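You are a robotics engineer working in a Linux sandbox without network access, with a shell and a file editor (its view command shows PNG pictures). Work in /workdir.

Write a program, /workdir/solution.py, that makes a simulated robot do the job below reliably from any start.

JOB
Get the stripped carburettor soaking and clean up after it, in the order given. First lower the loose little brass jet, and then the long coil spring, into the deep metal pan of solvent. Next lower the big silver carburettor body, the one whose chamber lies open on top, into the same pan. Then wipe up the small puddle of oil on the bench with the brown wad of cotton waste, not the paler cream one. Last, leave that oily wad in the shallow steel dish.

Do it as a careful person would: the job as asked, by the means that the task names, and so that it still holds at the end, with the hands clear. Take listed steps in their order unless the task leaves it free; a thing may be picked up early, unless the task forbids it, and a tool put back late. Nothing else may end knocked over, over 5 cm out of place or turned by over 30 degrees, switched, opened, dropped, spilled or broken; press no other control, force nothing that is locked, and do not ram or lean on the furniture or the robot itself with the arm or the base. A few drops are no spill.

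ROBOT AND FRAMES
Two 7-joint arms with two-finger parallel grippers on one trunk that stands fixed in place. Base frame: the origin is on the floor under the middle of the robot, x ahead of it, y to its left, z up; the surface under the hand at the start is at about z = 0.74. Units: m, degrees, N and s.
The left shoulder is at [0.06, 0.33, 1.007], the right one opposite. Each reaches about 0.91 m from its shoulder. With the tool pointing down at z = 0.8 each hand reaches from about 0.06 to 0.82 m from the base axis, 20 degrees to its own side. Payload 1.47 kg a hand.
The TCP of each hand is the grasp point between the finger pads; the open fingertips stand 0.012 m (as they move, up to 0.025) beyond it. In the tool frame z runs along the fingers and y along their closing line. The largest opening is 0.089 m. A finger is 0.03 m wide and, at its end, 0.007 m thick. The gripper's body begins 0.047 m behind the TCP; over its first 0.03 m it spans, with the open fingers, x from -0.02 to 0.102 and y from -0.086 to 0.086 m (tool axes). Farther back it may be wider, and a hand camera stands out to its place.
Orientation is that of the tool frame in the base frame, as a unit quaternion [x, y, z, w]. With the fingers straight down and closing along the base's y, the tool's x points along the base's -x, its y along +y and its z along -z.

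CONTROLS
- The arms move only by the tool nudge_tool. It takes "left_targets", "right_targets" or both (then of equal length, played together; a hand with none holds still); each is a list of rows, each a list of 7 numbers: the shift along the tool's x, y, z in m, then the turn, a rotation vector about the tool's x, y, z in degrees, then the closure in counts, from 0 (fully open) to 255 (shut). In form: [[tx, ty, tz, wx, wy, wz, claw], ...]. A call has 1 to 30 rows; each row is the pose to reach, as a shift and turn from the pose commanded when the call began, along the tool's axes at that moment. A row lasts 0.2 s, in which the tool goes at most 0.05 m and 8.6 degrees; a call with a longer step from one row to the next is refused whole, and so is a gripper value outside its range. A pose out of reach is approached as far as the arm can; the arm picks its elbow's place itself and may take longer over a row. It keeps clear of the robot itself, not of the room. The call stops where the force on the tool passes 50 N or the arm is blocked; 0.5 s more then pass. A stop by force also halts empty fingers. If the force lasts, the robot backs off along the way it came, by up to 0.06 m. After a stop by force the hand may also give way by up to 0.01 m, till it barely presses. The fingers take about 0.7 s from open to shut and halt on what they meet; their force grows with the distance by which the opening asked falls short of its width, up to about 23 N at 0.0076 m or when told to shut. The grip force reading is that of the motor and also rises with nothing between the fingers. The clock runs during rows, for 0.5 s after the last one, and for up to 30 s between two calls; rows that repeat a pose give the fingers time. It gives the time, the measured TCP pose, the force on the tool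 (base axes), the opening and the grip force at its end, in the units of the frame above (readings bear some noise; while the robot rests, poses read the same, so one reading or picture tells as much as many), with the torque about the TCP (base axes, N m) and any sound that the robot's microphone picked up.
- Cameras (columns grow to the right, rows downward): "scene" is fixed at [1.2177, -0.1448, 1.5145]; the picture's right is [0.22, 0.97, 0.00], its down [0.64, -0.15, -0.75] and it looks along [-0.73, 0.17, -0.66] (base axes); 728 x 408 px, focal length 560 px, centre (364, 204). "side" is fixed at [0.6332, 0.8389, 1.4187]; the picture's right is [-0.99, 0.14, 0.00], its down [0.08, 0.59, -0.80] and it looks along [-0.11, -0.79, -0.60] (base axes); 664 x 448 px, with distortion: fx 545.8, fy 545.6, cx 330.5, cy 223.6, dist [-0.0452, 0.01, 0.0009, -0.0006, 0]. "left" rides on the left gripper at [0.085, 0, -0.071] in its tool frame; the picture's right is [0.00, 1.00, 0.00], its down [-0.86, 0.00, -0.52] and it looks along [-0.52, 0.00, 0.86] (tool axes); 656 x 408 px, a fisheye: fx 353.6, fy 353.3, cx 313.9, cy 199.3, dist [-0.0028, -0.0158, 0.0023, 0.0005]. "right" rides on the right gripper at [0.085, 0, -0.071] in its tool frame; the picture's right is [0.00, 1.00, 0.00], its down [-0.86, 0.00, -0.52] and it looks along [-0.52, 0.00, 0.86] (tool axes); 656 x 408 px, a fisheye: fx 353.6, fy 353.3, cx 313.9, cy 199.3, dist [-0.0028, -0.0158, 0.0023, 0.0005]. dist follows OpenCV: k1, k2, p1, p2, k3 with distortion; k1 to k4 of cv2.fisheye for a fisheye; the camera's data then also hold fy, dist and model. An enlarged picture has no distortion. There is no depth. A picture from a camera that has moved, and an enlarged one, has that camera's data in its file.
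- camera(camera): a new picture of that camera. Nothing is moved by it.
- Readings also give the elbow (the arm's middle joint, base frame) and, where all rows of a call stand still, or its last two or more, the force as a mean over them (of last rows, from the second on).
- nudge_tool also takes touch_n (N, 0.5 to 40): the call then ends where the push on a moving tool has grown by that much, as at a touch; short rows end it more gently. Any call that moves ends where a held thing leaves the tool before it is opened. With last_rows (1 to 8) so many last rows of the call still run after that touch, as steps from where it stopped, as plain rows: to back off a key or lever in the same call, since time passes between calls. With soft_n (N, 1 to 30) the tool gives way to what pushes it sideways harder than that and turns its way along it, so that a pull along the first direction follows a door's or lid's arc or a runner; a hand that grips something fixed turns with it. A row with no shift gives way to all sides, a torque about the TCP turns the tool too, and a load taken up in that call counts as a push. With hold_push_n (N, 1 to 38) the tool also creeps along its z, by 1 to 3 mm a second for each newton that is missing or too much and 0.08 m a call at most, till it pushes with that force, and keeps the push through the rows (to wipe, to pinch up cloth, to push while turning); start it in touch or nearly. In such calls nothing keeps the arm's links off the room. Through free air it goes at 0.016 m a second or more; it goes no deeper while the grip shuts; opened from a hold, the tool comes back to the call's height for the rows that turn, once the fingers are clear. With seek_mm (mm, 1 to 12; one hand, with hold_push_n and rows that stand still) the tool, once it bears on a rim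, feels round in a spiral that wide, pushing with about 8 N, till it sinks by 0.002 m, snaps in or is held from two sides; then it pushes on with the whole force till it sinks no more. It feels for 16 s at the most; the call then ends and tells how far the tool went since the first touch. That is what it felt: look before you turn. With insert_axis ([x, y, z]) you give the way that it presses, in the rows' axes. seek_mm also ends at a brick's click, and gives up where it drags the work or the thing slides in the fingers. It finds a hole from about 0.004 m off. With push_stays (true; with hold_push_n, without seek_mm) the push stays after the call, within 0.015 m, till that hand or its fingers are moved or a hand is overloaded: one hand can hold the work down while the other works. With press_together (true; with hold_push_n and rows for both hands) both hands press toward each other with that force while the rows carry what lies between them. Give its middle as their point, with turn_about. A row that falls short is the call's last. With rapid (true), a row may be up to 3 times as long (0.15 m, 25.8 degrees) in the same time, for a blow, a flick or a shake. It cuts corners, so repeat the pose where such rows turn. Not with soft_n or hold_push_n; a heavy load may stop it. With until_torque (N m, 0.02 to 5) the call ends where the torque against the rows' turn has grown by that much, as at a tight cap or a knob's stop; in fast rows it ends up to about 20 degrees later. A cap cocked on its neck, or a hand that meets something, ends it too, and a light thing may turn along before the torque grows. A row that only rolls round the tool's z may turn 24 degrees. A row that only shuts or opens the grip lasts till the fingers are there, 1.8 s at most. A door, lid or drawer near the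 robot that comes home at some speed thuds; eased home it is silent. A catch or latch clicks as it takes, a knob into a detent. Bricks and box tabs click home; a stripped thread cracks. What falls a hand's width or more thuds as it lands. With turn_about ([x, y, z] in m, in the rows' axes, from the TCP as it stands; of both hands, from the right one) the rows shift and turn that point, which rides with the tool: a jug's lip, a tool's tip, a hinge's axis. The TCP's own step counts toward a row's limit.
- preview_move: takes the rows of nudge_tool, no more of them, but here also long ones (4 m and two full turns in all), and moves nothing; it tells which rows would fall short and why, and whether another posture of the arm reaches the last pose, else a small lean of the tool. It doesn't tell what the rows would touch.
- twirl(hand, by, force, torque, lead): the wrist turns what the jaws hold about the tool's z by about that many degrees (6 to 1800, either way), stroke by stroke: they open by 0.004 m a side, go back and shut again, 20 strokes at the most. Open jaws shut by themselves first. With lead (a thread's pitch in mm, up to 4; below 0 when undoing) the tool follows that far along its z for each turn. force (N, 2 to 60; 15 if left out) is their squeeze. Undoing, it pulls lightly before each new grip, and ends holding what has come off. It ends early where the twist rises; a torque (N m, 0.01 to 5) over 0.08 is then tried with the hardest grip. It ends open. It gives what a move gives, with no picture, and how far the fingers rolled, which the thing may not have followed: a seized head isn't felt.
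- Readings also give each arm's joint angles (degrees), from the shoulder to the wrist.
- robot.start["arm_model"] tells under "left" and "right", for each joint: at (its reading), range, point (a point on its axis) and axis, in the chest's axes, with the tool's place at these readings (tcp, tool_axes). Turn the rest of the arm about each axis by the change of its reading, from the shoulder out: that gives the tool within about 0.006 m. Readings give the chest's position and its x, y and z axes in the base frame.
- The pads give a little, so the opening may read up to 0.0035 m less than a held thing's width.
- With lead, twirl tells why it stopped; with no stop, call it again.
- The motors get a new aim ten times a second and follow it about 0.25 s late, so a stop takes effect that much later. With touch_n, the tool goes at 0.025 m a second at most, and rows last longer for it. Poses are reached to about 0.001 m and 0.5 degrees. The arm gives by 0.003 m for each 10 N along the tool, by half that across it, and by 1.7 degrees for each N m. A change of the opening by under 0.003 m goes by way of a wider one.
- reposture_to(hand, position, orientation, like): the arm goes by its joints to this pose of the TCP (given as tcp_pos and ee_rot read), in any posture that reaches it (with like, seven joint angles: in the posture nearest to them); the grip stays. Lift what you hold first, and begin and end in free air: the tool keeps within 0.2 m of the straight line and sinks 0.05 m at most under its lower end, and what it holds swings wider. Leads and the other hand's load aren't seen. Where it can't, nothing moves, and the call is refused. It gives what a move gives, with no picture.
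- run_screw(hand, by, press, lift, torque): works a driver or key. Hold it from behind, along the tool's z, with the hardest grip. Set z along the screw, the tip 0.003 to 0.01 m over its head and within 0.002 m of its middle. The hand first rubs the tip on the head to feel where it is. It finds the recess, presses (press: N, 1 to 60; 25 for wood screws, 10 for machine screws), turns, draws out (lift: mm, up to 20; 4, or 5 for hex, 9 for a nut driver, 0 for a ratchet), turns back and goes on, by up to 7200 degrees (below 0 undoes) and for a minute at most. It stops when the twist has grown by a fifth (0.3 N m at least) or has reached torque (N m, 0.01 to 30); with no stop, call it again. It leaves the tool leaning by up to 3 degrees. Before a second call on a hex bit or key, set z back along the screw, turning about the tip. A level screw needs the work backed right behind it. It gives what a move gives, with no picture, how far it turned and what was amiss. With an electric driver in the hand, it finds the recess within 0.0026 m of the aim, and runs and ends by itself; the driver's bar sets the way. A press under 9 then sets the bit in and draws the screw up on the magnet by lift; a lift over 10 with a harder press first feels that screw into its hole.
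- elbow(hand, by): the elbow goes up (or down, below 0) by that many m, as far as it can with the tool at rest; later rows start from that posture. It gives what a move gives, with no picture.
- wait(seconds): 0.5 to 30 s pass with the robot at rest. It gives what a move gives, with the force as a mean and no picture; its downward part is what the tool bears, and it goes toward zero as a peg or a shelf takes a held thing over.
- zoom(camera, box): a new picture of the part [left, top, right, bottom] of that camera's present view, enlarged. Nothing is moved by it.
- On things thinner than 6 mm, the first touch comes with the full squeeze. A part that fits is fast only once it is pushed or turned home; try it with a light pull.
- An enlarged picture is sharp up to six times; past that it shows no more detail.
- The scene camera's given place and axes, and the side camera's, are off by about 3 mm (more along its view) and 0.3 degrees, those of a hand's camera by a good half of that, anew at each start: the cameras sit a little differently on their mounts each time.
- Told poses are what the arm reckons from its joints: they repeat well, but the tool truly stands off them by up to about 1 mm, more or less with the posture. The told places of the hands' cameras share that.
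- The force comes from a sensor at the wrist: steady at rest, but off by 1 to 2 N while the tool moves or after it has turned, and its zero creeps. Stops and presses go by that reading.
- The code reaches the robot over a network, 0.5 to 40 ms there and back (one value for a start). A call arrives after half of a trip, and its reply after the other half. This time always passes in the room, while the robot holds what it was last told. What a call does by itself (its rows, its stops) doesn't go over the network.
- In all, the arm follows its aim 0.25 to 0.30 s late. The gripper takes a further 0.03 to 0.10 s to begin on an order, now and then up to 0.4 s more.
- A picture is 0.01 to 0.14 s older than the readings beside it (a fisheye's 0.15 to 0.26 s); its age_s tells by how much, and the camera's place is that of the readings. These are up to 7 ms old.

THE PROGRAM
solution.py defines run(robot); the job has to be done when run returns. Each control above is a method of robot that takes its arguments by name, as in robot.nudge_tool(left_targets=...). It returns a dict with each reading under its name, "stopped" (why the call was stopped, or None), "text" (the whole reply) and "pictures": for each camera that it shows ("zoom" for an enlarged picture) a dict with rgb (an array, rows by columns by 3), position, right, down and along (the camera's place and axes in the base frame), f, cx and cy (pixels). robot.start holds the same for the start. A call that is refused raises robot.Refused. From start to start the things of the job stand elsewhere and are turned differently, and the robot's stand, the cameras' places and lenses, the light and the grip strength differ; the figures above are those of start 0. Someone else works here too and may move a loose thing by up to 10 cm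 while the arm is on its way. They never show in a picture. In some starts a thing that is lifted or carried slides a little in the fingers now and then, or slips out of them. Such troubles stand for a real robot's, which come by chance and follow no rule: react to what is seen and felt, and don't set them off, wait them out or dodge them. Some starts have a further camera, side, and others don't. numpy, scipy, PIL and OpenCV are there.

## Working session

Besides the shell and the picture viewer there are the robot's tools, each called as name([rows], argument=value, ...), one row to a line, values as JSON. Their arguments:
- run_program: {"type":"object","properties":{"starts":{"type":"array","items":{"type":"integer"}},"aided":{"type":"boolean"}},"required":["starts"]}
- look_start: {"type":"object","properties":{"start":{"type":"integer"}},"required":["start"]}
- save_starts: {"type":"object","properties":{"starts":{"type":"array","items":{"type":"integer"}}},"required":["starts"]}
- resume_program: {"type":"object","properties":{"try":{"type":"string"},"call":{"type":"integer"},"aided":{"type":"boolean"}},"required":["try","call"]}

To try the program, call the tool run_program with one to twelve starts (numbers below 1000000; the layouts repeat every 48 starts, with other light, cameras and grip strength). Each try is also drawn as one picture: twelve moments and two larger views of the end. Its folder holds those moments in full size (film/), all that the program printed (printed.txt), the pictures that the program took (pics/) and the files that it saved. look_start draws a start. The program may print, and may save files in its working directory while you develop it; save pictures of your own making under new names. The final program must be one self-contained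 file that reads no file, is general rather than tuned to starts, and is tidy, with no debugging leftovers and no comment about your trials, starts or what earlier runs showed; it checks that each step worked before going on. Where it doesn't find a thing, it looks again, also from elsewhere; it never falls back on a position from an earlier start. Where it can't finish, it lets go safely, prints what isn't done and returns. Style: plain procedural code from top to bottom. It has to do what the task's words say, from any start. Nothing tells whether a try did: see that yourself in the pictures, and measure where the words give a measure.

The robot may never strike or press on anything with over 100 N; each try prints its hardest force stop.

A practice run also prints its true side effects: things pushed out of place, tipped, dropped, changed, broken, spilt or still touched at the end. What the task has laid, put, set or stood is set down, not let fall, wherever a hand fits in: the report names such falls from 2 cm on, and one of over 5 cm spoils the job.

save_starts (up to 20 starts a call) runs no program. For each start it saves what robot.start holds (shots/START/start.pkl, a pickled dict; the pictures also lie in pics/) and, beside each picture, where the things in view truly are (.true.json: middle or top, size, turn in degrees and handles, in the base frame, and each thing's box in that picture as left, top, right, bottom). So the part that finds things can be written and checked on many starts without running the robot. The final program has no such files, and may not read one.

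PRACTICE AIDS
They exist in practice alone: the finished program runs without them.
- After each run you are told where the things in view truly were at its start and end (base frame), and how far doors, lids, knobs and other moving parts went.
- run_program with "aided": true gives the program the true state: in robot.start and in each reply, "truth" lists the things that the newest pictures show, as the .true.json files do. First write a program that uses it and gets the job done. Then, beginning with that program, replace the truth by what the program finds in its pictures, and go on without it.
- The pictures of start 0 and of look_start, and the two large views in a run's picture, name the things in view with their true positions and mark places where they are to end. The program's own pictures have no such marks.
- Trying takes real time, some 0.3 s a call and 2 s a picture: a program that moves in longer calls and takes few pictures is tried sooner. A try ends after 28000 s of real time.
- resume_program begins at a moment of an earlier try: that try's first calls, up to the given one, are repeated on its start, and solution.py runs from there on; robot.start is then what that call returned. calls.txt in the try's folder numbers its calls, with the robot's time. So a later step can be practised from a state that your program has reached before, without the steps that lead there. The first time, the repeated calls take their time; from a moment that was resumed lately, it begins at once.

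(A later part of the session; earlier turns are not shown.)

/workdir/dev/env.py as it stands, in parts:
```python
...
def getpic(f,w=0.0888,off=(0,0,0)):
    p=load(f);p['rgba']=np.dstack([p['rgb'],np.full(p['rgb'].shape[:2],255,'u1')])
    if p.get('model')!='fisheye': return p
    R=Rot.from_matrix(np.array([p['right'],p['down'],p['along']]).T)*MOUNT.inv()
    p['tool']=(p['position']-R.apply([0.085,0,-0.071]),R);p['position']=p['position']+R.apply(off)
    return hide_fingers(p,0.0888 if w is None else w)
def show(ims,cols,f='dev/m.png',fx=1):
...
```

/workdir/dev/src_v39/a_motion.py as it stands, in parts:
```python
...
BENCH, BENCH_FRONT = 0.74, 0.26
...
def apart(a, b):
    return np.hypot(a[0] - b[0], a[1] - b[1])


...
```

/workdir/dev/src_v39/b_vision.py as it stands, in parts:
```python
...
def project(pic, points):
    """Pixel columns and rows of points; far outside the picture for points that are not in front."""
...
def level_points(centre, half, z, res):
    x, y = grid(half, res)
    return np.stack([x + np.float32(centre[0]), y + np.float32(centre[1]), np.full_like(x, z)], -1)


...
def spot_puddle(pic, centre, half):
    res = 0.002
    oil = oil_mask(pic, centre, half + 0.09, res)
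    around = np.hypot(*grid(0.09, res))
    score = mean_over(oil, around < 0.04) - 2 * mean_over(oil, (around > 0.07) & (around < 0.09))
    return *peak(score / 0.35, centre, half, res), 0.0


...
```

```bash
cd /workdir && sed -n 420,850p solution.py
```

```text
    light, _, olive, seen = top_view(pic, centre, half + 0.105, PAN_RIM, res)
    solvent = mean_over(olive > 0.12, disc(0.09, res))
    score = ring_score(light, seen, PAN_RADIUS, res) * np.clip(solvent / 0.05, 0.3, 1)
    return *peak(score / 0.45, centre, half, res), 0.0


def spot_dish(pic, centre, half):
    res = 0.0015
    light, _, _, seen = top_view(pic, centre, half + 0.085, DISH_RIM, res)
    return *peak(ring_score(light, seen, DISH_RADIUS, res) / 0.48, centre, half, res), 0.0


def bar_and_margin(yaw, length, breadth, gap, res):
    along, across = map(abs, turned_grid(length / 2 + 4 * gap, res, yaw))
    beyond = np.maximum(along - length / 2, across - breadth / 2)
    return beyond < 0, (beyond > gap) & (beyond < 4 * gap)


def spot_jet(pic, centre, half):
    """A short brass bar with nothing much round it."""
    res = 0.001 if half < 0.15 else 0.002
    light, red, olive, seen = top_view(pic, centre, half + 0.035, BENCH + 0.0035, res)
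    around = abs(np.hypot(*grid(0.03, res)) - 0.024) < 0.006
    busy = mean_over(np.maximum(abs(detail(light, seen, 0.003 / res)) - 0.06, 0), around)
    plain = np.exp(-(busy / 0.04) ** 2 - np.maximum(mean_over(light, around) - 0.4, 0) / 0.2)
    tint = np.clip(olive, 0, 0.4)
    brass = tint * np.exp(-((red - 0.08) / 0.13) ** 4 - (np.maximum(olive - 0.45, 0) / 0.1) ** 2)

    def score_at(yaw):
        body, margin = bar_and_margin(yaw, 0.028, 0.006, 0.002, res)
        return (mean_over(brass, body) - mean_over(tint, margin)) * plain / 0.15
    return best_turn(score_at, centre, half, res, 180, 20)


def spot_spring(pic, centre, half, z=BENCH + 0.008):
    """A long bar of evenly spaced stripes that is not print on paper."""
    res, pitch = 0.002, 0.0043
    light, red, _, seen = top_view(pic, centre, round(half + 0.05, 2), z, res / 2)
    fine = np.clip(detail(light, seen, 2), -0.25, 0.25)
    bare = 1 - mean_over(((light > 0.4) & (red < -0.08))[::2, ::2], disc(0.04, res))

    def score_at(yaw):
        along, across = turned_grid(0.012, res / 2, yaw)
        stripes = np.exp(2j * np.pi * along / pitch - (along / 0.007) ** 2 - (across / 0.0015) ** 2)
        coils = abs(mean_over(fine, stripes)[::2, ::2]) * np.pi / 2
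        body, margin = bar_and_margin(yaw, 0.072, 0.014, 0.004, res)
        return (mean_over(np.minimum(coils, 0.12), body) - 1.5 * mean_over(coils, margin)) * bare / 0.04
    return best_turn(score_at, centre, half, res, 180, 15)


def flange_pattern(yaw, res):
    """Expected brightness and redness of the open chamber's flange and shreds of gasket, and the band they cover."""
    x, y = (1000 * axis for axis in turned_grid(0.036, res, yaw))
    opening = np.hypot(np.maximum(abs(x) - 15.7, 0), np.maximum(abs(y) - 14.7, 0)) - 8
    outline = np.minimum(np.maximum(abs(x) - 28.6, abs(y) - 27.5), np.hypot(abs(x) - 26.2, abs(y) - 24.9) - 4.8)
    shreds = [(-26.2, 9, 2.3, 8.7), (26.2, -6, 2.3, 8.7),
              (4, 25.1, 8.7, 2.3), (-8, -25.1, 8.7, 2.3), (10, -25.1, 8.7, 2.3)]
    gasket = np.min([np.hypot((x - a) / c, (y - b) / d) for a, b, c, d in shreds], 0) < 1
    face = (opening > 0) & (outline < 0)
    band = (opening > -4) & (outline < 3)
    light, red = np.float32(face & ~gasket), np.float32(gasket)
    return (light - light[band].mean()) * band, (red - red[face].mean()) * face, band


def spot_flange(pic, centre, half):
    res = 0.0007
    light, red, _, _ = top_view(pic, centre, half + 0.037, FLANGE_TOP, res)

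    def score_at(yaw):
        bright, gasket, band = flange_pattern(yaw, res)
        spread = np.sqrt(np.maximum(mean_over(light ** 2, band) - mean_over(light, band) ** 2, 0))
        return (mean_over(light, bright) / (spread + 0.1) + mean_over(np.clip(red, -0.2, 0.2), gasket) / 0.25) / 0.7
    return best_turn(score_at, centre, half, res, 360, 10)


def spot_carburettor(pic, centre, half):
    """A compact jumble of bright and dark grey, however the body lies."""
    res = 0.002
    light, red, _, seen = top_view(pic, centre, half + 0.09, BENCH + 0.05, res)
    contrast = np.sqrt(blur(detail(light, seen, 3) ** 2, 1.5))
    jumble = np.clip(contrast / 0.2 - 0.5, 0, 1) * (blur(red, 1.5) < -0.02) * (blur(light, 4) < 0.8)
    around = np.hypot(*grid(0.09, res))
    score = mean_over(jumble, around < 0.045) - 0.7 * mean_over(jumble, (around > 0.07) & (around < 0.09))
    return *peak(score / 0.4, centre, half, res), 0.0


def spot_wad(pic, centre, half):
    res = 0.001
    light, red, olive, seen = top_view(pic, centre, half + 0.08, BENCH + 0.022, res)
    threads = blur(np.minimum(abs(detail(light, seen, 2)), 0.2), 3) > 0.04
    brown = (blur(red, 4) > -0.06) & (blur(olive, 4) > 0.02) & (blur(light, 6) < 0.7)
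    tangle = cv2.morphologyEx(np.uint8(threads & brown), cv2.MORPH_CLOSE, disc(0.004, res))
    tangle = cv2.morphologyEx(np.uint8(ndimage.binary_fill_holes(tangle)) & brown, cv2.MORPH_OPEN, disc(0.01, res))
    cells = patch_at(tangle, centre, res, peak(blur(tangle, 20), centre, half, res)[1])
    if len(cells) < 3:
        return 0.0, np.asarray(centre)[:2], 0.0
    return len(cells) * res ** 2 / 0.003, cells.mean(0), heading(np.linalg.eigh(np.cov(cells.T))[1][:, 1])


def oil_mask(pic, centre, half, res):
    """Smooth cells with the olive tint of oil on the bench."""
    light, red, olive, seen = top_view(pic, centre, half, BENCH, res)
    olive = blur(olive, 0.002 / res)
    smooth = blur(abs(detail(light, seen, 0.002 / res)), 0.002 / res) < 0.04
    return np.uint8((olive > 0.075) & (olive < 0.28) & (red < 0) & (light < 0.4) & smooth & seen)


def spot_puddle(pic, centre, half):
    res = 0.002
    oil = oil_mask(pic, centre, half + 0.09, res)
    around = np.hypot(*grid(0.09, res))
    score = mean_over(oil, around < 0.04) - 2 * mean_over(oil, (around > 0.07) & (around < 0.09))
    return *peak(score / 0.35, centre, half, res), 0.0


def shows_in_pan(pic, name):
    """Whether a picture from over the pan shows the jet, the spring or the carburettor in the solvent."""
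    pan, res = places["pan"][0], 0.001
    if name == "spring":
        return any(score > 0.7 and apart(xy, pan) < PAN_RADIUS
                   for score, xy, _ in (spot_spring(pic, pan, 0.09, z) for z in (SOLVENT_TOP, PAN_FLOOR + 0.008)))
    if name == "carburettor":
        light, _, olive, _ = top_view(pic, pan, 0.05, 0.8, res)
        return np.mean(((olive < 0.15) & (light < 0.6))[disc(0.05, res) > 0]) > 0.35
    _, red, olive, seen = top_view(pic, pan, 0.1, PAN_FLOOR, res)
    redder, floor = detail(red, seen, 8) * (olive > 0.1), np.hypot(*grid(0.1, res)) < 0.085

    def score_at(yaw):
        body, margin = bar_and_margin(yaw, 0.028, 0.006, 0.002, res)
        return (mean_over(redder, body) - mean_over(redder, margin)) * floor
    return best_turn(score_at, pan, 0.085, res, 180, 20)[0] > 0.036


def spot(name, pic, centre, half):
    """Searches for the named thing; for low things, only outside the pan."""
    finders = {"pan": spot_pan, "dish": spot_dish, "jet": spot_jet, "spring": spot_spring,
               "carburettor": spot_carburettor, "wad": spot_wad, "puddle": spot_puddle}
    return finders[name](pic if name in ("pan", "carburettor") else hide_pan(pic), centre, half)


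# ---------------------------------------------------------------- finding things

# Two rounds of viewpoints that cover the bench: first its middle, then its outskirts.
SURVEYS = [[("right", (0.40, -0.22)), ("right", (0.68, -0.18)),
            ("left", (0.76, 0.20)), ("left", (0.57, 0.28)), ("left", (0.33, 0.13))],
           [("right", (0.30, -0.05)), ("right", (0.55, -0.42)), ("right", (0.84, -0.10)), ("left", (0.56, 0.02)),
            ("left", (0.86, 0.30)), ("left", (0.62, 0.52)), ("left", (0.32, 0.36))]]


def survey(robot, viewpoints):
    overview[:] = [look(robot, hand, xy, 1.10) for hand, xy in viewpoints]


def viewer(hand, xy):
    """This hand, unless the other is better placed to look there."""
    return hand if apart(xy, shoulder(hand)) < 0.9 and apart(xy, PARKING[OTHER_HAND[hand]]) > 0.3 else OTHER_HAND[hand]


def vantage(name, xy):
    """The place to look down from: over the thing, or farther out if the pan's rim would hide it."""
    if name in PART_SIZES and apart(xy, places["pan"][0]) < 0.16:
        return places["pan"][0] + unit(heading(xy - places["pan"][0])) * 0.16
    return xy


def confirm(robot, hand, name, guess):
    """Looks from close above the guess and notes the thing's place if it is there or near by."""
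    for _ in range(3):
        pic = look(robot, viewer(hand, guess), vantage(name, guess), 1.06 if name == "pan" else 1.02)
        score, xy, yaw = spot(name, pic, guess, 0.12)
        if score >= 1 and apart(xy, guess) < 0.03:
            places[name] = xy, yaw
            return True
        if score < 0.6 or apart(xy, guess) < 0.01:
            break
        guess = xy
    return False


def locate(robot, hand, name):
    """Finds a thing: where it was last seen, else where the survey suggests it, else in new surveys."""
    if name in places and confirm(robot, hand, name, places[name][0]):
        return True
    rounds = [None, *SURVEYS]
    if name in PART_SIZES:
        rounds.append([("left", places["pan"][0] + unit(angle) * 0.2) for angle in range(0, 360, 60)])
    for viewpoints in rounds:
        if viewpoints:
            survey(robot, viewpoints)
        hits = sorted((spot(name, pic, pic["position"], 0.3) for pic in overview), key=first, reverse=True)
        for index, (score, xy, _) in enumerate(hits):
            new = all(apart(xy, earlier[1]) > 0.06 for earlier in hits[:index])
            if new and score > 0.5 and confirm(robot, hand, name, xy):
                return True
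    return False


def hover(robot, hand, name, plan):
    """Takes the hand to the first of the two poses that plan(xy, yaw) gives for a thing, and sees it is still there.

    Gives the second pose, or None if the thing is lost or out of reach or the hand was stopped.
    """
    unmoved = False
    for _ in range(4):
        place, poses = places[name][0], plan(*places[name])
        if poses is None or not travel(robot, hand, *poses[0]):
            return None
        score, xy, _ = spot(name, snap(robot, hand), place, 0.03)
        if unmoved or (score > 0.6 and apart(xy, place) < (0.025 if name == "wad" else 0.008)):
            return poses[1]
        if not locate(robot, hand, name):
            return None
        unmoved = apart(places[name][0], place) < 0.003
    return None


# ---------------------------------------------------------------- how the carburettor lies
# In the body's frame z is up when it stands, x runs from the bell mouth to the spigot, and the origin is its middle.

BASE_TO_MIDDLE = np.array([0.006, -0.002, 0.043])
METAL, BLACK, BRASS, BARE = range(4)
LAYER = 0.003
CANVAS_HALF, CANVAS_LEVEL = 0.09, 0.80


def carburettor_model(step):
    """Points on the body's surface, step mm apart: their places, their colours and whether they bear a squeeze."""
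    x, y, z = np.mgrid[-46:60:step, -55:48:step, 0.5 - step:93:step]

    def rod(along, low, high, u, v, radius):
        return (along >= low) & (along <= high) & (np.hypot(u, v) <= radius)

    def box(x0, x1, y0, y1, z0, z1):
        return (x >= x0) & (x <= x1) & (y >= y0) & (y <= y1) & (z >= z0) & (z <= z1)

    dome = rod(z, 0, 21, x, y, np.interp(z, [4, 4.1, 13, 21], [34, 31, 28, 20])) & ~rod(z, 0, 15, x, y, 30 - z / 2)
    lugs = rod(z, 0, 12, x + 24, y - 25, 4.7) | rod(z, 0, 12, x - 24, y + 25, 4.7)
    barrel = (rod(x, -44.5, 55, y, z - 44, np.interp(x, [-41, -40, -18, 17], [25, 23, 20, 18.5]))
              | box(-15, 17, -20, 20, 20, 60))
    bore = rod(x, -45, 56, y, z - 44, np.interp(x, [-44, -18], [21.5, 13]))
    chamber = (box(-26, 26, -25, 25, 60, 72) | box(-28.6, 28.6, -27.4, 27.4, 72, 77)
               | rod(z, 67, 77, abs(x) - 26.2, abs(y) - 24.9, 4.8))
    valve = rod(y, 20, 34, x + 9, z - 39.5, 14.5) | rod(y, 20, 41, x + 9, z - 39.5, 10)
    casting = (dome | lugs | barrel | chamber | valve) & ~bore & ~box(-23.7, 23.7, -22.7, 22.7, 62, 78)
    sensor = rod(y, 20, 40, x - 30, z - 43, 13.3) | box(40, 57, 25, 39, 36, 51) | box(24, 36, 21, 26, 23, 62)
    posts = rod(z, 60, 85, x, y, 5.3) | rod(z, 60, 83, x + 20, abs(y) - 8, 1.5) | rod(z, 0, 14, x - 33, y + 37, 2)
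    linkage = (box(14, 39, -42, -22, 12, 14) | box(22, 48, -44, -38, 36, 55)
               | rod(z, 55, 87, x - 43, y + 25.5, 2.5 + 2.7 * (z > 76)))
    knobs = rod(y, -53, -43, x - 0.5, z - 53, 6.8) | rod(y, -37, -20, x - 28, z - 43, 8)
    brass = (rod(z, 60, 90, x - 13, y, 3) | rod(z, 60, 89, x - 19, y - 13, 1.8) | rod(y, 26, 45, x + 4, z - 68, 3.3)
             | rod(x, -41, -26, abs(y) - 8.5, z - 67, 2.3) | rod(y, -43, -20, x - 0.5, z - 53, 1.8)
             | rod(x, 27, 27 + step, y, z - 44, 13))
    solid = casting | sensor | posts | linkage | knobs | brass
    skin = solid & ~ndimage.binary_erosion(solid)
    colours = np.select([brass, sensor | knobs], [BRASS, BLACK], METAL)
    return np.float32(np.stack([x, y, z], -1)[skin] / 1000 - BASE_TO_MIDDLE), colours[skin], (casting | sensor)[skin]


def even_turns():
    """Turns spread evenly over all the ways that a thing can lie."""
    z = np.linspace(-1, 1, 90)
    ups = np.stack([*unit(137.5 * np.arange(len(z))) * np.sqrt(1 - z * z), z], -1)
    return [about_z(yaw) * Rot.align_vectors([UP], [up])[0] for up in ups for yaw in range(0, 360, 15)]


def resting(points, xy, rot):
    return at(xy, BENCH - (points @ np.float32(rot.as_matrix()[2])).min()), rot


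def misfit_table(pics, centre):
    """For each height and colour, how much worse than bare bench it explains each mm of the first top view."""
    eye, canvas = np.float32(pics[0]["position"]), level_points(centre, CANVAS_HALF, CANVAS_LEVEL, 0.001)
    heights = []
    for z in np.arange(BENCH, BENCH + 0.14, LAYER):
        views = [sample(pic, eye + (canvas - eye) * np.float32((eye[2] - z) / (eye[2] - CANVAS_LEVEL))) for pic in pics]
        own, *others = [detail(light, seen, 3) for light, _, _, seen in views]
        clashes = [np.where(view[3], np.minimum(abs(other - own), 0.1), 0.1) for other, view in zip(others, views[1:])]
        heights.append(blur(np.sort(clashes, 0)[:-1].mean(0), 0.7))
    heights = np.array(heights) / (blur(np.std(heights, 0), 1) + 0.01)
    light, red, olive, seen = top_view(pics[0], centre, CANVAS_HALF, CANVAS_LEVEL, 0.001)
    grey = np.clip((-red - 0.02) / 0.05, -1, 1)
    black = np.clip((-red - 0.08) / 0.12, 0, 1) * np.clip((0.1 - light) / 0.3, 0, 1)
    brass = blur(np.clip((olive - 0.12) / 0.15, 0, 1) * (red > -0.1), 1)
    colours = np.array([-0.7 * grey, 0.6 - 2 * black, 0.4 - 4 * brass, 0 * grey])
    table = ((heights - heights[0])[:, None] + colours) * cv2.erode(np.uint8(seen), disc(0.006, 0.001))
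    return table.reshape(-1, *seen.shape)


def drawn(model, pose, eye, centre, res):
    """The row of the misfit table that the model, in this pose, gives to each cell of the top view."""
    points = model[0] @ np.float32(pose[1].as_matrix().T) + np.float32(pose[0])
    on_canvas = eye[:2] + (points[:, :2] - eye[:2]) * (eye[2] - CANVAS_LEVEL) / (eye[2] - points[:, 2:])
    size = 2 * round(CANVAS_HALF / res) + 1
    cells = np.clip((on_canvas - centre) / res + size / 2, 0, size - 1).astype(int) @ [size, 1]
    rows = np.full(size * size, BARE)
    np.maximum.at(rows, cells, np.round((points[:, 2] - BENCH) / LAYER).astype(int) * 4 + model[1])
    return rows


def fit_carburettor(pics, centre):
    """The pose in which the model best explains a few pictures from above."""
    eye, table = pics[0]["position"], misfit_table(pics, centre)
    rough, fine = carburettor_model(2.5), carburettor_model(1.5)
    rough_table, fine_table = (ndimage.gaussian_filter(table, (0, 0.4 * mm, 0.4 * mm))[:, ::mm, ::mm].copy()
                               for mm in (3, 2))
    size, guesses = rough_table.shape[1], []
    shifts = np.add.outer(np.arange(-9, 10) * size, np.arange(-9, 10))
    for rot in even_turns():
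        rows = drawn(rough, resting(rough[0], centre, rot), eye, centre, 0.003)
        cells = np.flatnonzero(rows != BARE)
        misfits = rough_table.take(rows[cells] * size * size + cells + shifts[..., None], mode="clip").sum(-1)
        guesses.append((*peak(-misfits, centre, 0.027, 0.003), rot))

    def rated(pos, rot):
        rows = drawn(fine, (pos, rot), eye, centre, 0.002)
        afloat = (pos[2] - resting(fine[0], pos, rot)[0][2]) / 0.001
        return -fine_table.take(rows * len(rows) + np.arange(len(rows))).sum() - 2 * afloat ** 2, pos, rot

    def refined(fit, scales):
        for scale, step in itertools.product(scales, np.vstack([np.eye(6), -np.eye(6)])):
            turn = Rot.from_rotvec(step[3:] * 6 * scale, degrees=True)
            fit = max(fit, rated(fit[1] + step[:3] * 0.003 * scale, turn * fit[2]), key=first)
        return fit
    fits = [refined(rated(*resting(fine[0], xy, rot)), (1, 1, 0.5)) for _, xy, rot in sorted(guesses, key=first)[-16:]]
    return max((refined(fit, (1, 0.5, 0.5, 0.25, 0.25)) for fit in sorted(fits, key=first)[-4:]), key=first)[1:]


# ---------------------------------------------------------------- how to hold the carburettor
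# A grip is a dict: its pose, the way back out of it in the tool frame, the opening to come with,
# the width that it should find, and whether it is firm enough to carry the body over the pan's rim.

OPEN_BENCH = np.array([0.55, 0.12])
LOW_LIFT, HIGH_LIFT = 0.012, 0.13


def flange_grips(xy, yaw):
    """Grips on the standing body, best first: the lower corners of the leaning fingers dip beside the flange."""
    firm = itertools.product((0,), (40, 35, 45, 30), (0, 180), (True,))
    loose = itertools.product((0, -8, 8, -15, 15), (45, 52, 60), (0, 180, -90, 90), (False,))
    grips = []
    for twist, lean, side, is_firm in (*firm, *loose):
        corner = at(xy, BENCH) + about_z(yaw).apply([0.005, 0, 0.061] if side % 180 == 0 else [0, 0.005, 0.070])
        rot = tool_rot(yaw + side + twist, unit(yaw + side + twist) * lean)
        grips.append(dict(pose=(corner + rot.apply([0.015, 0, -tip_length(0.055)]), rot), width=0.056, firm=is_firm,
                          back=rot.inv().apply(0.045 * UP), opening=0.072 if is_firm else 0.08))
    return grips


def grips_in_turn(points, sturdy, rot):
    """(unsteadiness, fingertips' place, depth, width) of the ways to close on sturdy points with the tool so turned."""
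    res, half = 0.002, 40
    local = rot.inv().apply(points)
    cells = (np.round(local[:, ::2] / res).astype(int) + half).T
    any_part, sturdy_part = np.full((2, 2, 2 * half, 2 * half), -1.0)
    for side, sign in enumerate((1, -1)):
        np.maximum.at(any_part[side], tuple(cells), sign * local[:, 1])
        np.maximum.at(sturdy_part[side], tuple(cells[:, sturdy]), sign * local[sturdy, 1])
    top, found = cells[1].min(), []
    for x, tip in itertools.product(range(half - 14, half + 15, 2), range(top + 6, top + 28, 2)):
        swept = any_part[:, x - 9:x + 10, :tip + 2].max((1, 2))
        pads = sturdy_part[:, x - 6:x + 7, :tip - 2]
        reach = pads.max((1, 2))
        wedge = (swept - reach).max()
        if reach.sum() < 0.02 or swept.sum() > WIDE - 0.009 or wedge > 0.0016:
            continue
        near, far = (np.argwhere(pad > most - 0.002) + [x - 6 - half, -half] for pad, most in zip(pads, reach))
        skew = spatial.distance.cdist(near, far).min() * res
        (along, deep), across = (near.mean(0) + far.mean(0)) / 2 * res, (reach[0] - reach[1]) / 2
        lever = np.hypot(*rot.apply([along, across, deep])[:2])
        off_pad = abs(along - (x - half) * res) + max(0, deep + 0.012 - (tip - half) * res)
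        tips = rot.apply([(x - half) * res, across, (tip - half) * res])
        found.append((0.7 * lever + 8 * wedge + 3 * skew + off_pad, tips, (tip - top) * res, reach.sum()))
    return found


def model_grips(middle, turn):
    """Grips on the body however it lies, steadiest first. They close across one of its three axes."""
    points, _, sturdy = carburettor_model(1)
    points, rated = turn.apply(points), []
    for angle, axis in itertools.product(range(0, 360, 15), range(3)):
        closing = turn.apply(np.roll(at(unit(angle), 0), axis))
        slope = np.degrees(np.arcsin(min(abs(closing[2]), 1)))
        if slope > 30 or (angle % 90 == 0 and angle % 180):
            continue
        upright = Rot.align_vectors([closing, -UP], [[0, 1, 0], UP], weights=[np.inf, 1])[0]
        for lean in range(-45, 46, 15):
            rot = upright * Rot.from_euler("y", lean, degrees=True)
            for cost, tips, depth, girth in sorted(grips_in_turn(points, sturdy, rot), key=first)[:1]:
                grip = dict(pose=(middle + tips - rot.apply(UP) * tip_length(girth), rot), back=-(depth + 0.01) * UP,
                            opening=min(WIDE, girth + 0.024), width=girth)
                rated.append((cost + (slope + abs(lean)) / 6000, grip))
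    rated.sort(key=first)
    return [dict(grip, firm=cost < max(0.03, rated[0][0] + 0.01)) for cost, grip in rated if cost < 0.06]


def moved(pose, centre, goal, turn=0):
    """The pose after what it belongs to has been turned about the vertical and taken from centre to goal."""
    return at(goal, 0) + about_z(turn).apply(pose[0] - at(centre, 0)), about_z(turn) * pose[1]


def backed_out(pose, back):
    return pose[0] + pose[1].apply(back), pose[1]


def fits(hand, grip, pose, lift=0):
    """Whether the hand can take this grip, or leave it, at that pose, and can lift it so high."""
    poses = pose, backed_out(pose, grip["back"]), (pose[0] + lift * UP, pose[1])
    return all(usable(hand, pos, rot, grip["opening"]) for pos, rot in poses)


def free_way(start, goal):
    """Whether the carburettor can pass low over the bench from start to goal."""
    rooms = {"pan": 0.175, "dish": 0.15, "wad": 0.14}
    for name in rooms.keys() & places.keys():
        gaps = apart(np.linspace(start[:2], goal, 12).T, places[name][0])
        if gaps.min() < min(rooms[name], gaps[0] - 0.002) or gaps[-1] < rooms[name]:
            return False
    return True


def pose_in_pan(grip, centre):
    """The left hand's pose when it has set the body down in the pan: turned as little as may be, else straightened."""
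    pan, (pos, rot) = places["pan"][0], grip["pose"]
    bed = at(pan - unit(outward("left", pan) + 30) * 0.008, centre[2] + PAN_FLOOR - BENCH)
    straight = tool_rot(yaw_and_lean("left", pos, rot)[0])
    turns = [about_z(turn) * start for start in (rot, straight) for turn in sorted(range(-180, 180, 15), key=abs)]
    poses = ((bed + (turn * rot.inv()).apply(pos - centre), turn) for turn in turns)
    return next((pose for pose in poses if fits("left", grip, pose, HIGH_LIFT - 0.02)), None)


def plan_carry(centre, grips):
```

```bash
cd /workdir && sed -n 850,1282p solution.py
```

```text
def plan_carry(centre, grips):
    """(hand, grip, pose beside the pan, pose in the pan); the last is None if the body must first be fetched nearer."""
    firm = [(grip, inside) for grip in grips if grip["firm"] and (inside := pose_in_pan(grip, centre))]
    stops = [centre[:2]] + [places["pan"][0] + unit(angle) * 0.185 for angle in range(0, 360, 10)]
    stops = sorted((xy for xy in stops if free_way(centre, xy)), key=lambda xy: apart(xy, OPEN_BENCH))
    for grip, inside in firm:
        for stop in stops if fits("left", grip, grip["pose"]) else ():
            if fits("left", grip, moved(grip["pose"], centre, stop), HIGH_LIFT - 0.02):
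                return "left", grip, moved(grip["pose"], centre, stop), inside
    shifts = sorted(itertools.product(np.arange(0, 0.3, 0.03), range(-60, 61, 15), (0, -30, 30, -60, 60)),
                    key=lambda shift: shift[0] + abs(shift[1]) / 1500 + abs(shift[2]) / 6000)
    goals = []
    for distance, turn, bend in shifts:
        xy = centre[:2] + unit(heading(OPEN_BENCH - centre[:2]) + bend) * distance
        farther = xy + unit(outward("left", xy)) * 0.012
        if free_way(centre, xy) and any(fits("left", grip, moved(grip["pose"], centre, farther, turn))
                                        for grip, _ in firm[:8]):
            goals.append((xy, turn))
    for hand, grip in itertools.product(("left", "right"), grips):
        for xy, turn in goals if fits(hand, grip, grip["pose"]) else ():
            if fits(hand, grip, moved(grip["pose"], centre, xy, turn)):
                return hand, grip, moved(grip["pose"], centre, xy, turn), None
    return None


# ---------------------------------------------------------------- the jet and the spring

PINCH_BACK = -0.045 * UP


def fingertips_at(point, rot, opening):
    """The pose with the fingertips round the point and their lowest corner at its height."""
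    slope = abs(rot.inv().apply(UP))
    return point - rot.apply(UP) * tip_length(opening) + UP * (0.015 * slope[0] + (opening / 2 + 0.008) * slope[1]), rot


def first_usable(hand, poses, opening, height):
    """The first usable pose, after one that height above it."""
    return next((((pos + height * UP, rot), (pos, rot)) for pos, rot in poses if usable(hand, pos, rot, opening)), None)


def set_down(robot, hand, pose, beyond, force):
    """Lowers the held thing till it bears on something; False if that is far above the pose, or if it was lost."""
    pos, rot = pose
    if not holding(hand):
        return False
    if tcp(hand)[2] < pos[2] + 0.02 or move(robot, hand, pos + 0.014 * UP, rot, step=0.005, touch_n=force + 2):
        move(robot, hand, pos - beyond * UP, rot, step=0.002, touch_n=force)
    return holding(hand) and tcp(hand)[2] < pos[2] + 0.035


def let_go(robot, hand, opening):
    set_grip(robot, hand, opening)
    rise(robot, hand)


def pinch_poses(name, xy, yaw, skip):
    """Fingers astride a small part on the bench, askew or leaning only as far as reach or room demand.

    Passes over the best few grips if asked to, and notes the opening that the chosen one needs.
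    """
    (length, girth), grips = PART_SIZES[name], []
    for twist, lean, half_turn in itertools.product((0, 20, -20, 45, -45, 70, -70, 90), range(-40, 41, 10), (0, 180)):
        way = yaw + twist + half_turn
        opening = min(WIDE, abs(unit(twist)) @ (girth, length) + 0.022)
        point = at(xy + unit(way) * np.clip(lean, -20, 20) * 0.0004, BENCH)
        pose = fingertips_at(point, tool_rot(way, unit(way) * lean), opening)
        if usable("left", *pose, opening):
            gap = min(carburettor_gap(hand_outline(*other, opening)) for other in (pose, backed_out(pose, PINCH_BACK)))
            cost = abs(lean) + abs(twist) + abs(wrap(way - outward("left", xy))) / 50 + 5000 * max(0.005 - gap, 0)
            grips.append((cost, opening, pose))
    if not grips:
        return None
    _, claw["left"], pose = sorted(grips, key=first)[skip % len(grips)]
    return backed_out(pose, PINCH_BACK), pose


def dip_poses(pan, side, z):
    """Holds a small part low in the pan, as near the wall as the hand fits, to leave room for the carburettor."""
    out = outward("left", pan)
    aside = unit(out + side)
    poses = (fingertips_at(at(pan + aside * radius, z), tool_rot(out, aside * 17 + unit(out) * lean), 0.02)
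             for radius, lean in itertools.product((0.052, 0.046, 0.038, 0.028, 0.015), (0, 10, 20, 30)))
    return first_usable("left", poses, max(0.03, width("left") + 0.013), PAN_RIM + 0.035 - z)


def ease_pan_away(robot, xy):
    """Slides the pan a little, by its rim, away from a part that lies too close to its wall to be gripped."""
    pan, out = places["pan"][0], outward("left", xy)
    way, slide = at(unit(heading(pan - xy)), 0), min(0.04, PAN_RADIUS + 0.034 - apart(xy, pan))
    beside = at(pan, PAN_RIM - 0.022) - (PAN_RADIUS + 0.039) * way
    leaning = (fingertips_at(beside, tool_rot(out, unit(out) * lean), 0) for lean in (0, 15, 30))
    poses = first_usable("left", leaning, 0, 0)
    if poses:
        (pos, rot), claw["left"] = poses[1], 0
        if travel(robot, "left", pos, rot):
            move(robot, "left", pos + (0.022 + slide) * way, rot, step=0.002, touch_n=25)
            move(robot, "left", pos, rot, step=0.01)
        locate(robot, "left", "pan")


def pick_part(robot, name, skip):
    """True once the left hand holds the jet or the spring just clear of the bench."""
    (length, girth), place = PART_SIZES[name], places[name][0]
    if apart(place, places["pan"][0]) < PAN_RADIUS + 0.03 and pinch_poses(name, *places[name], 0) is None:
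        ease_pan_away(robot, place)
    pose = hover(robot, "left", name, lambda xy, yaw: pinch_poses(name, xy, yaw, skip))
    if pose is None:
        return False
    opening = claw["left"]
    move(robot, "left", pose[0] - 0.003 * UP, pose[1], step=0.002, touch_n=2)
    if tcp("left")[2] < pose[0][2] + 0.004:
        move(robot, "left", tcp("left") + 0.001 * UP)
        set_grip(robot, "left", 0)
        if girth / 3 < width("left") < min(length + 0.004, opening - 0.008):
            move(robot, "left", tcp("left") + 0.025 * UP, step=0.008)
            return holding("left")
        set_grip(robot, "left", opening)
    move(robot, "left", *backed_out(pose, PINCH_BACK), step=0.01)
    return False


def bring_to_pan(robot):
    """Carries the held part low over the bench toward the pan, as far as the way is free."""
    pan, rot, stop = places["pan"][0], tool("left"), tcp("left")
    for pos in np.linspace(stop, at(pan, stop[2]), 30):
        clear = usable("left", pos, rot, 0.03) and carburettor_gap(hand_outline(pos, rot, 0.03)) >= 0.02
        if not clear or apart(pos, pan) < 0.19:
            break
        stop = pos
    move(robot, "left", stop, rot, step=0.015)


def in_pan(robot, name):
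    return locate(robot, "left", "pan") and shows_in_pan(snap(robot, "left"), name)


def soak_part(robot, name, side, z):
    """Lowers the jet or the spring into the pan, at that side of it and to that height."""
    misses, over_pan = 0, False
    for _ in range(10):
        if not holding("left"):
            if not locate(robot, "left", name):
                return over_pan
            if not pick_part(robot, name, misses // 2 * 3):
                misses += 1
                continue
            bring_to_pan(robot)
        pose = holding("left") and hover(robot, "left", "pan", lambda pan, _: dip_poses(pan, side, z))
        if pose and set_down(robot, "left", pose, 0.003, 2):
            let_go(robot, "left", min(WIDE, width("left") + 0.013))
        if not holding("left"):
            places[name] = tcp("left")[:2], 0.0
            misses, over_pan = 0, apart(tcp("left"), places["pan"][0]) < PAN_RADIUS
            if over_pan and in_pan(robot, name):
                return True
    return False


# ---------------------------------------------------------------- the carburettor

def study_carburettor(robot):
    """(its middle, the grips on it, the flange's place if it stands upright), from over where it was just seen."""
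    xy = places["carburettor"][0]
    hand = viewer("left", xy)
    pics = [look(robot, hand, xy, 1.02)]
    score, flange, yaw = spot_flange(pics[0], xy, 0.03)
    if score > 1:
        return at(flange, BENCH) + about_z(yaw).apply(BASE_TO_MIDDLE), flange_grips(flange, yaw), flange
    pos, rot = tcp(hand), tool(hand)
    for angle in (60, 135, -135, -60):
        move(robot, hand, drawn_in(hand, pos + at(unit(outward(hand, xy) + angle) * 0.04, 0), rot), rot, step=0.02)
        pics.append(snap(robot, hand))
    middle, turn = fit_carburettor(pics, xy)
    return middle, model_grips(middle, turn), None


def grip_holds(hand, grip):
    return holding(hand) and abs(width(hand) - grip["width"]) < 0.008


def release(robot, hand, grip):
    set_grip(robot, hand, max(grip["opening"], min(WIDE, width(hand) + 0.012)))
    move(robot, hand, *backed_out((tcp(hand), tool(hand)), grip["back"]), step=0.008)
    rise(robot, hand)


def take_carburettor(robot, hand, grip, flange):
    """True once the fingers have closed on the body as planned."""
    claw[hand] = grip["opening"]
    if not travel(robot, hand, *backed_out(grip["pose"], grip["back"])):
        return False
    if flange is not None:
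        score, xy, _ = spot_flange(snap(robot, hand), flange, 0.015)
        if score < 0.7 or apart(xy, flange) > 0.006:
            return False
    if move(robot, hand, *backed_out(grip["pose"], grip["back"] / 3), step=0.004, touch_n=2.5):
        move(robot, hand, *grip["pose"], step=0.002, touch_n=1.5)
    if np.linalg.norm(tcp(hand) - grip["pose"][0]) < (0.005 if flange is None else 0.012):
        move(robot, hand, tcp(hand) + 0.001 * UP)
        set_grip(robot, hand, 0)
        if grip_holds(hand, grip):
            return True
    release(robot, hand, grip)
    return False


def carry(robot, hand, grip, pos, rot):
    """Moves the body in short stages; False as soon as it has shifted in the fingers or the hand is stopped."""
    stages = int(np.linalg.norm(pos - tcp(hand)) / 0.07) + 1
    return all(move(robot, hand, point, rot, step=0.012) and grip_holds(hand, grip)
               for point in np.linspace(tcp(hand), pos, stages + 1)[1:])


def put_down(robot, hand, pose):
    return set_down(robot, hand, pose, 0.012, 3.5)


def deliver(robot, hand, grip, stop, inside):
    """Takes the gripped body low over the bench to the stop and from there, if planned, over the rim into the pan."""
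    level, short = tcp(hand)[2], tcp(hand) - grip["pose"][0]
    stop, inside = [pose and (pose[0] + short, pose[1]) for pose in (stop, inside)]
    steady = (move(robot, hand, tcp(hand) + LOW_LIFT * UP, step=0.004) and grip_holds(hand, grip)
              and carry(robot, hand, grip, stop[0] + LOW_LIFT * UP, stop[1]))
    if not (steady and inside and carry(robot, hand, grip, stop[0] + HIGH_LIFT * UP, stop[1])):
        put_down(robot, hand, (at(tcp(hand), level), tool(hand)))
        return
    move(robot, hand, inside[0] + HIGH_LIFT * UP, inside[1], step=0.015)
    score, pan, _ = spot_pan(snap(robot, hand), places["pan"][0], 0.11)
    if score >= 1 and apart(pan, places["pan"][0]) > 0.012:
        inside = moved(inside, places["pan"][0], pan)
        move(robot, hand, inside[0] + HIGH_LIFT * UP, inside[1], step=0.015)
    if not put_down(robot, hand, inside) and holding(hand):
        for pos, rot in (inside, stop):
            move(robot, hand, pos + HIGH_LIFT * UP, rot, step=0.015)
        put_down(robot, hand, stop)


def soak_carburettor(robot):
    misses = 0
    for _ in range(10):
        if in_pan(robot, "carburettor"):
            return True
        if not locate(robot, "left", "carburettor"):
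            return False
        centre, grips, flange = study_carburettor(robot)
        plan = plan_carry(centre, grips[misses // 2 * 4:])
        if plan and take_carburettor(robot, *plan[:2], flange):
            deliver(robot, *plan)
            places["carburettor"], misses = (tcp(plan[0])[:2], 0.0), 0
            release(robot, *plan[:2])
        else:
            misses += 1
    return in_pan(robot, "carburettor")


# ---------------------------------------------------------------- the oil and the wad

WAD_WIDTH = 0.035


def wad_poses(xy, yaw):
    """Fingers right down both long sides of the wad, as upright and as near its middle as reach and room allow."""
    out = outward("right", xy)
    way = out + wrap(yaw - out, 180)
    way -= np.clip(way - out, -25, 25)
    on_dish = "dish" in places and apart(xy, places["dish"][0]) < DISH_RADIUS
    grips = itertools.product(range(-40, 41, 4), range(-24, 25, 4), (0, 0.015, -0.015, 0.03, -0.03, 0.045, -0.045))
    grips = sorted(grips, key=lambda grip: abs(grip[0]) * (1 + 3 * on_dish) + 3 * abs(grip[1]) + 1500 * abs(grip[2]))
    poses = (fingertips_at(at(xy + unit(way) * shift, BENCH + (0.014 if on_dish else 0.001)),
                           tool_rot(way, unit(way) * ahead + unit(way + 90) * aside), 0.045)
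             for ahead, aside, shift in grips)
    return first_usable("right", poses, WIDE, 0.06)


def pick_wad(robot):
    """True once the right hand holds the wad clear of the bench, in a light grip that does not squeeze it out."""
    for attempt in range(5):
        if holding("right") or not locate(robot, "right", "wad"):
            break
        pose = hover(robot, "right", "wad", wad_poses)
        if pose:
            move(robot, "right", *pose, step=0.004, touch_n=8)
            for opening in (0.06, 0.045, WAD_WIDTH):
                set_grip(robot, "right", opening)
            if state["right_grasp_force"] < 6.5 - 1.5 * attempt:
                set_grip(robot, "right", WIDE)
            rise(robot, "right")
    return holding("right")


def oil_left(robot, puddle):
    """Places on the bench round the puddle's that show oil, or None if the bench there is clean."""
    res = 0.001
    oil = oil_mask(hide_pan(look(robot, "right", puddle, 1.02)), puddle, 0.085, res)
    oil = cv2.morphologyEx(oil & disc(0.085, res), cv2.MORPH_OPEN, disc(0.003, res))
    return puddle + (np.argwhere(oil) - len(oil) // 2) * res if oil.sum() * res ** 2 > 1.5e-4 else None


def room_to_wipe(xy, yaw):
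    """How near the hand or the wad, wiping at that place, comes to the pan or the dish."""
    wad = np.linspace(at(xy - unit(yaw) * 0.06, BENCH), at(xy + unit(yaw) * 0.06, BENCH), 7)
    points = np.vstack([hand_outline(at(xy, BENCH + 0.03), tool_rot(yaw), WAD_WIDTH), wad])
    return min(wall_gap(points, "pan", PAN_RADIUS, PAN_RIM), wall_gap(points, "dish", DISH_RADIUS, DISH_RIM))


def wipe_strokes(oil, yaw):
    """A path that draws the wad broadside to and fro over the oil and a margin round it, cut back where room lacks.

    Gives how much was cut, the path's corners and the hand's turn.
    """
    axes, middle, cut = np.array([unit(yaw), unit(yaw + 90)]), oil.mean(0), 0
    low, high = (oil @ axes.T).min(0) - 0.022, (oil @ axes.T).max(0) + 0.022
    lines = np.linspace(low[0] + 0.012, high[0] - 0.012, 1 + int((high[0] - low[0]) / 0.025))
    ends = (low[1], high[1])
    corners = np.array([(line, end) for index, line in enumerate(lines) for end in ends[::1 - 2 * (index % 2)]]) @ axes
    for corner in corners:
        while room_to_wipe(corner, yaw) < 0.02 and apart(corner, middle) > 0.02:
            corner += unit(heading(middle - corner)) * 0.003
            cut += 0.003
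    return cut, corners, tool_rot(yaw)


def wipe(robot, oil):
    """Draws the held wad over the oil and back again; False if it was lost."""
    yaws = outward("right", oil.mean(0)) + np.array([0, 30, -30, 60, -60, 90])
    _, strokes, rot = min((wipe_strokes(oil, yaw) for yaw in yaws), key=first)
    down = fingertips_at(at(strokes[0], BENCH + 0.002), rot, WAD_WIDTH)[0]
    if travel(robot, "right", down + 0.035 * UP, rot):
        move(robot, "right", down, rot, step=0.002, touch_n=3)
        level = min(tcp("right")[2], down[2] + 0.008)
        for xy in [*strokes[1:], *strokes[-2::-1]]:
            if not (holding("right") and move(robot, "right", at(xy, level), rot, step=0.008)):
                break
        rise(robot, "right")
    if not holding("right"):
        places["wad"] = tcp("right")[:2], 0.0
    return holding("right")


def wipe_oil(robot):
    """Wipes, and looks, till no oil shows."""
    if not locate(robot, "right", "puddle"):
        return False
    puddle = places["puddle"][0]
    oil = oil_left(robot, puddle)
    for _ in range(6):
        if oil is None or not pick_wad(robot):
            break
        if wipe(robot, oil):
            oil = oil_left(robot, puddle)
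    return oil is None


def put_wad_in_dish(robot):
    for _ in range(5):
        if not pick_wad(robot) or not locate(robot, "right", "dish"):
            return False
        dish, way = places["dish"][0], outward("right", places["dish"][0])
        ahead = unit(yaw_and_lean("right", *closed_at["right"])[0]) @ (places["wad"][0] - closed_at["right"][0][:2])
        point = at(dish - unit(way) * np.clip(ahead, -0.025, 0.025), BENCH + 0.008)
        pos, rot = fingertips_at(point, tool_rot(way), WAD_WIDTH)
        if holding("right") and travel(robot, "right", pos + 0.07 * UP, rot):
            set_down(robot, "right", (pos, rot), 0.002, 2.5)
            let_go(robot, "right", WIDE)
        if not holding("right"):
            places["wad"] = tcp("right")[:2], 0.0
            both_seen = locate(robot, "right", "wad") and locate(robot, "right", "dish")
            if both_seen and apart(places["wad"][0], places["dish"][0]) < 0.03:
                return True
    return False


# ---------------------------------------------------------------- the job

def get_ready(robot):
    """Parks the arms, surveys the bench and finds the large things, which the hands must keep clear of."""
    for hand in ("right", "left"):
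        square_up(robot, hand)
    survey(robot, SURVEYS[0])
    for hand in ("right", "left"):
        mount_error[hand] = camera_offset([pic for pic in overview if pic["hand"] == hand])
    if not locate(robot, "left", "pan"):
        return False
    for hand, name in (("left", "carburettor"), ("right", "dish"), ("right", "wad")):
        locate(robot, hand, name)
    return True


def clear_hand(robot, hand):
    """Puts back whatever the hand still holds, lets go and parks the hand."""
    if holding(hand):
        pos, rot = closed_at[hand]
        travel(robot, hand, pos + 0.03 * UP, rot)
        set_down(robot, hand, (pos, rot), 0.003, 2.5)
        let_go(robot, hand, min(WIDE, width(hand) + 0.025))
    park(robot, hand)


def work(robot, undone):
    """Does the steps in their order, striking each off the list, and stops at one that fails.

    A wad that has been used goes into the dish even if some oil is left.
    """
    if not get_ready(robot) or not soak_part(robot, "jet", 0, PAN_FLOOR):
        return
    undone.remove("soaking the jet")
    if not soak_part(robot, "spring", 90, 0.778):
        return
    undone.remove("soaking the spring")
    if not soak_carburettor(robot):
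        return
    undone.remove("soaking the carburettor")
    if wipe_oil(robot):
        undone.remove("wiping up the oil")
    elif not holding("right"):
        return
    if put_wad_in_dish(robot):
        undone.remove("leaving the wad in the dish")


def run(robot):
    note(robot.start)
    claw.update(left=WIDE, right=WIDE)
    undone = ["soaking the jet", "soaking the spring", "soaking the carburettor",
              "wiping up the oil", "leaving the wad in the dish"]
    try:
        work(robot, undone)
    except robot.Refused as refusal:
        print("The robot refused a call:", refusal)
    for hand in ("right", "left"):
        clear_hand(robot, hand)
    print("Not done: " + "; ".join(undone) if undone else "All done.")
```

```bash
cd /workdir && cut -c1-200 runs/041_start20/calls.txt | sed -n '1,12p;130,164p'; cat runs/041_start20/pics/137_right.json; ls runs/041_start20/film; sed -n 1,40p dev/data.py
```

```text
1 3.6 s reposture_to
2 4.7 s nudge_tool
3 8.1 s reposture_to
4 9.3 s nudge_tool
5 11.8 s nudge_tool
6 11.9 s camera
7 14.3 s nudge_tool
8 14.3 s camera
9 17.3 s nudge_tool
10 20.6 s nudge_tool
11 20.6 s camera
12 22.6 s nudge_tool
130 239.7 s nudge_tool
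131 243.9 s nudge_tool
132 245.2 s nudge_tool
133 249.4 s nudge_tool
134 250.8 s nudge_tool
135 254.9 s nudge_tool
136 256.3 s nudge_tool
137 260.3 s nudge_tool
138 264.2 s nudge_tool
139 265.6 s nudge_tool
140 269.8 s nudge_tool
141 271.1 s nudge_tool
142 275.3 s nudge_tool
143 276.6 s nudge_tool
144 280.8 s nudge_tool
145 282.2 s nudge_tool
146 286.3 s nudge_tool
147 288.1 s nudge_tool
148 289.7 s nudge_tool
149 291.6 s nudge_tool
150 291.6 s camera
151 294.1 s nudge_tool
152 294.1 s camera
153 296.1 s nudge_tool
154 299.3 s nudge_tool
155 302.4 s nudge_tool
156 303.8 s nudge_tool
157 305.1 s nudge_tool
158 306.9 s nudge_tool
159 308.3 s nudge_tool
160 310.0 s nudge_tool
161 310.1 s camera
162 311.1 s nudge_tool
163 311.1 s camera
164 313.6 s nudge_tool
{"position": [0.5793, -0.0814, 1.0191], "right": [0.4278, -0.9039, -0.0006], "down": [-0.9039, -0.4278, -0.0], "along": [-0.0002, 0.0006, -1.0], "f": 353.6, "cx": 313.9, "cy": 199.3, "fy": 353.3, "dist": [-0.0028, -0.0158, 0.0023, 0.0005], "model": "fisheye", "age_s": 0.227}00_0s.png
01_21s.png
02_44s.png
03_65s.png
04_81s.png
05_104s.png
06_127s.png
07_153s.png
08_186s.png
09_223s.png
10_270s.png
11_314s.png
import glob,json,os,sys
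sys.path.insert(0,'/workdir/dev')
import numpy as np
from cam import load
def shots(run):
    fs=[f for f in sorted(glob.glob(run+'/pics/*.png')) if not os.path.basename(f).startswith('000')]
    log=json.load(open(run+'/log.json'))
    return [dict(l,file=f) for l,f in zip(log,fs)]
```

```bash
cd /workdir && cat > dev/chk_puddle.py <<'EOF'
exec(open('/workdir/dev/env.py').read())
run=sys.argv[1];starts=[int(a) for a in sys.argv[2:]]
ims=[]
for s in starts:
    d=f'runs/{run}_start{s}/pics'
    fs=[f for f in sorted(glob.glob(d+'/*.png')) if not os.path.basename(f).startswith('000')]
    lastleft=max(i for i,f in enumerate(fs) if 'left' in f)
    tail=fs[lastleft+1:]
    pics=[getpic(f) for f in tail]
    sc=[spot_puddle(p,p['position'],0.15) for p in pics]
    k=next(i for i,x in enumerate(sc) if x[0]>1)
    c=sc[k][1]
    print(s,np.round(c,3),[(os.path.basename(f)[:3],round(x[0],2),round(apart(p['position'],c),2)) for f,x,p in zip(tail,sc,pics)])
    post=pics[-4]
    def view(p):
        u,v=project(p,level_points(c,0.1,BENCH,0.0008))
        a=cv2.remap(p['rgb'],u.astype('f4'),v.astype('f4'),cv2.INTER_LINEAR).astype('f4')
        m=np.median(a.reshape(-1,3),0)
        a=np.clip(128+(a/m*128-128)*2.0,0,255).astype('u1').copy()
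        cv2.putText(a,str(s),(4,16),cv2.FONT_HERSHEY_SIMPLEX,0.6,(255,255,0),2)
        return a
    ims+=[view(pics[k]),view(post)]
show(ims,6)
EOF
python3 dev/chk_puddle.py 041 20 21 22 23 24 25 26 27 28 29 30 31
```

```text
20 [ 0.583 -0.079] [('137', 2.34, np.float64(0.0)), ('139', 2.34, np.float64(0.0)), ('141', 1.16, np.float64(0.19)), ('145', 0.0, np.float64(0.25)), ('181', 0.06, np.float64(0.18)), ('183', 0.0, np.float64(0.21)), ('193', 0.0, np.float64(0.24)), ('195', 0.0, np.float64(0.24))]
21 [ 0.532 -0.09 ] [('128', 2.6, np.float64(0.01)), ('130', 2.64, np.float64(0.0)), ('132', 1.1, np.float64(0.19)), ('135', 0.0, np.float64(0.25)), ('177', 0.09, np.float64(0.18)), ('179', 0.0, np.float64(0.18)), ('189', 0.0, np.float64(0.26)), ('191', 0.0, np.float64(0.26))]
22 [ 0.53  -0.081] [('143', 2.35, np.float64(0.01)), ('145', 2.35, np.float64(0.0)), ('147', 1.02, np.float64(0.19)), ('151', 0.0, np.float64(0.26)), ('187', 0.01, np.float64(0.18)), ('189', 0.01, np.float64(0.19)), ('199', 0.0, np.float64(0.34)), ('201', 0.0, np.float64(0.34))]
23 [ 0.584 -0.032] [('126', 2.39, np.float64(0.01)), ('128', 2.36, np.float64(0.0)), ('130', 0.85, np.float64(0.19)), ('133', 0.0, np.float64(0.24)), ('170', 0.03, np.float64(0.18)), ('172', 0.11, np.float64(0.37)), ('182', 0.01, np.float64(0.23)), ('184', 0.02, np.float64(0.23))]
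24 [ 0.584 -0.084] [('125', 2.32, np.float64(0.0)), ('127', 2.35, np.float64(0.0)), ('129', 1.13, np.float64(0.19)), ('133', 0.0, np.float64(0.24)), ('170', 0.05, np.float64(0.18)), ('172', 0.0, np.float64(0.15)), ('182', 0.07, np.float64(0.24)), ('184', 0.08, np.float64(0.24))]
25 [ 0.58  -0.083] [('152', 2.36, np.float64(0.01)), ('154', 2.32, np.float64(0.0)), ('156', 1.12, np.float64(0.19)), ('160', 0.0, np.float64(0.24)), ('196', 0.08, np.float64(0.18)), ('198', 0.0, np.float64(0.2)), ('208', 0.0, np.float64(0.29)), ('210', 0.0, np.float64(0.29))]
26 [ 0.482 -0.081] [('169', 2.34, np.float64(0.0)), ('171', 2.34, np.float64(0.0)), ('173', 0.9, np.float64(0.2)), ('176', 0.0, np.float64(0.25)), ('212', 0.01, np.float64(0.18)), ('214', 0.08, np.float64(0.19)), ('224', 0.05, np.float64(0.37)), ('226', 0.04, np.float64(0.37))]
27 [ 0.531 -0.031] [('127', 2.39, np.float64(0.01)), ('129', 2.34, np.float64(0.0)), ('131', 0.85, np.float64(0.19)), ('135', 0.0, np.float64(0.25)), ('176', 0.02, np.float64(0.18)), ('178', 0.04, np.float64(0.35)), ('188', 0.13, np.float64(0.2)), ('191', 0.13, np.float64(0.2))]
28 [ 0.583 -0.081] [('152', 2.33, np.float64(0.0)), ('154', 2.33, np.float64(0.0)), ('156', 1.09, np.float64(0.19)), ('160', 0.0, np.float64(0.25)), ('196', 0.06, np.float64(0.18)), ('198', 0.1, np.float64(0.19)), ('208', 0.1, np.float64(0.36)), ('210', 0.11, np.float64(0.36))]
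29 [ 0.53  -0.028] [('153', 2.37, np.float64(0.01)), ('155', 2.35, np.float64(0.0)), ('157', 0.82, np.float64(0.19)), ('160', 0.0, np.float64(0.25)), ('197', 0.04, np.float64(0.18)), ('199', 0.06, np.float64(0.35)), ('209', 0.0, np.float64(0.2)), ('211', 0.0, np.float64(0.21))]
30 [0.533 0.017] [('158', 2.31, np.float64(0.0)), ('160', 2.32, np.float64(0.0)), ('162', 0.71, np.float64(0.19)), ('166', 0.0, np.float64(0.24)), ('202', 0.0, np.float64(0.18)), ('204', 0.12, np.float64(0.41)), ('214', 0.07, np.float64(0.26)), ('216', 0.08, np.float64(0.26))]
31 [ 0.53  -0.083] [('127', 2.7, np.float64(0.01)), ('129', 2.68, np.float64(0.0)), ('131', 1.24, np.float64(0.19)), ('135', 0.0, np.float64(0.26)), ('172', 0.05, np.float64(0.18)), ('174', 0.04, np.float64(0.33)), ('184', 0.0, np.float64(0.18)), ('186', 0.0, np.float64(0.18))]
```

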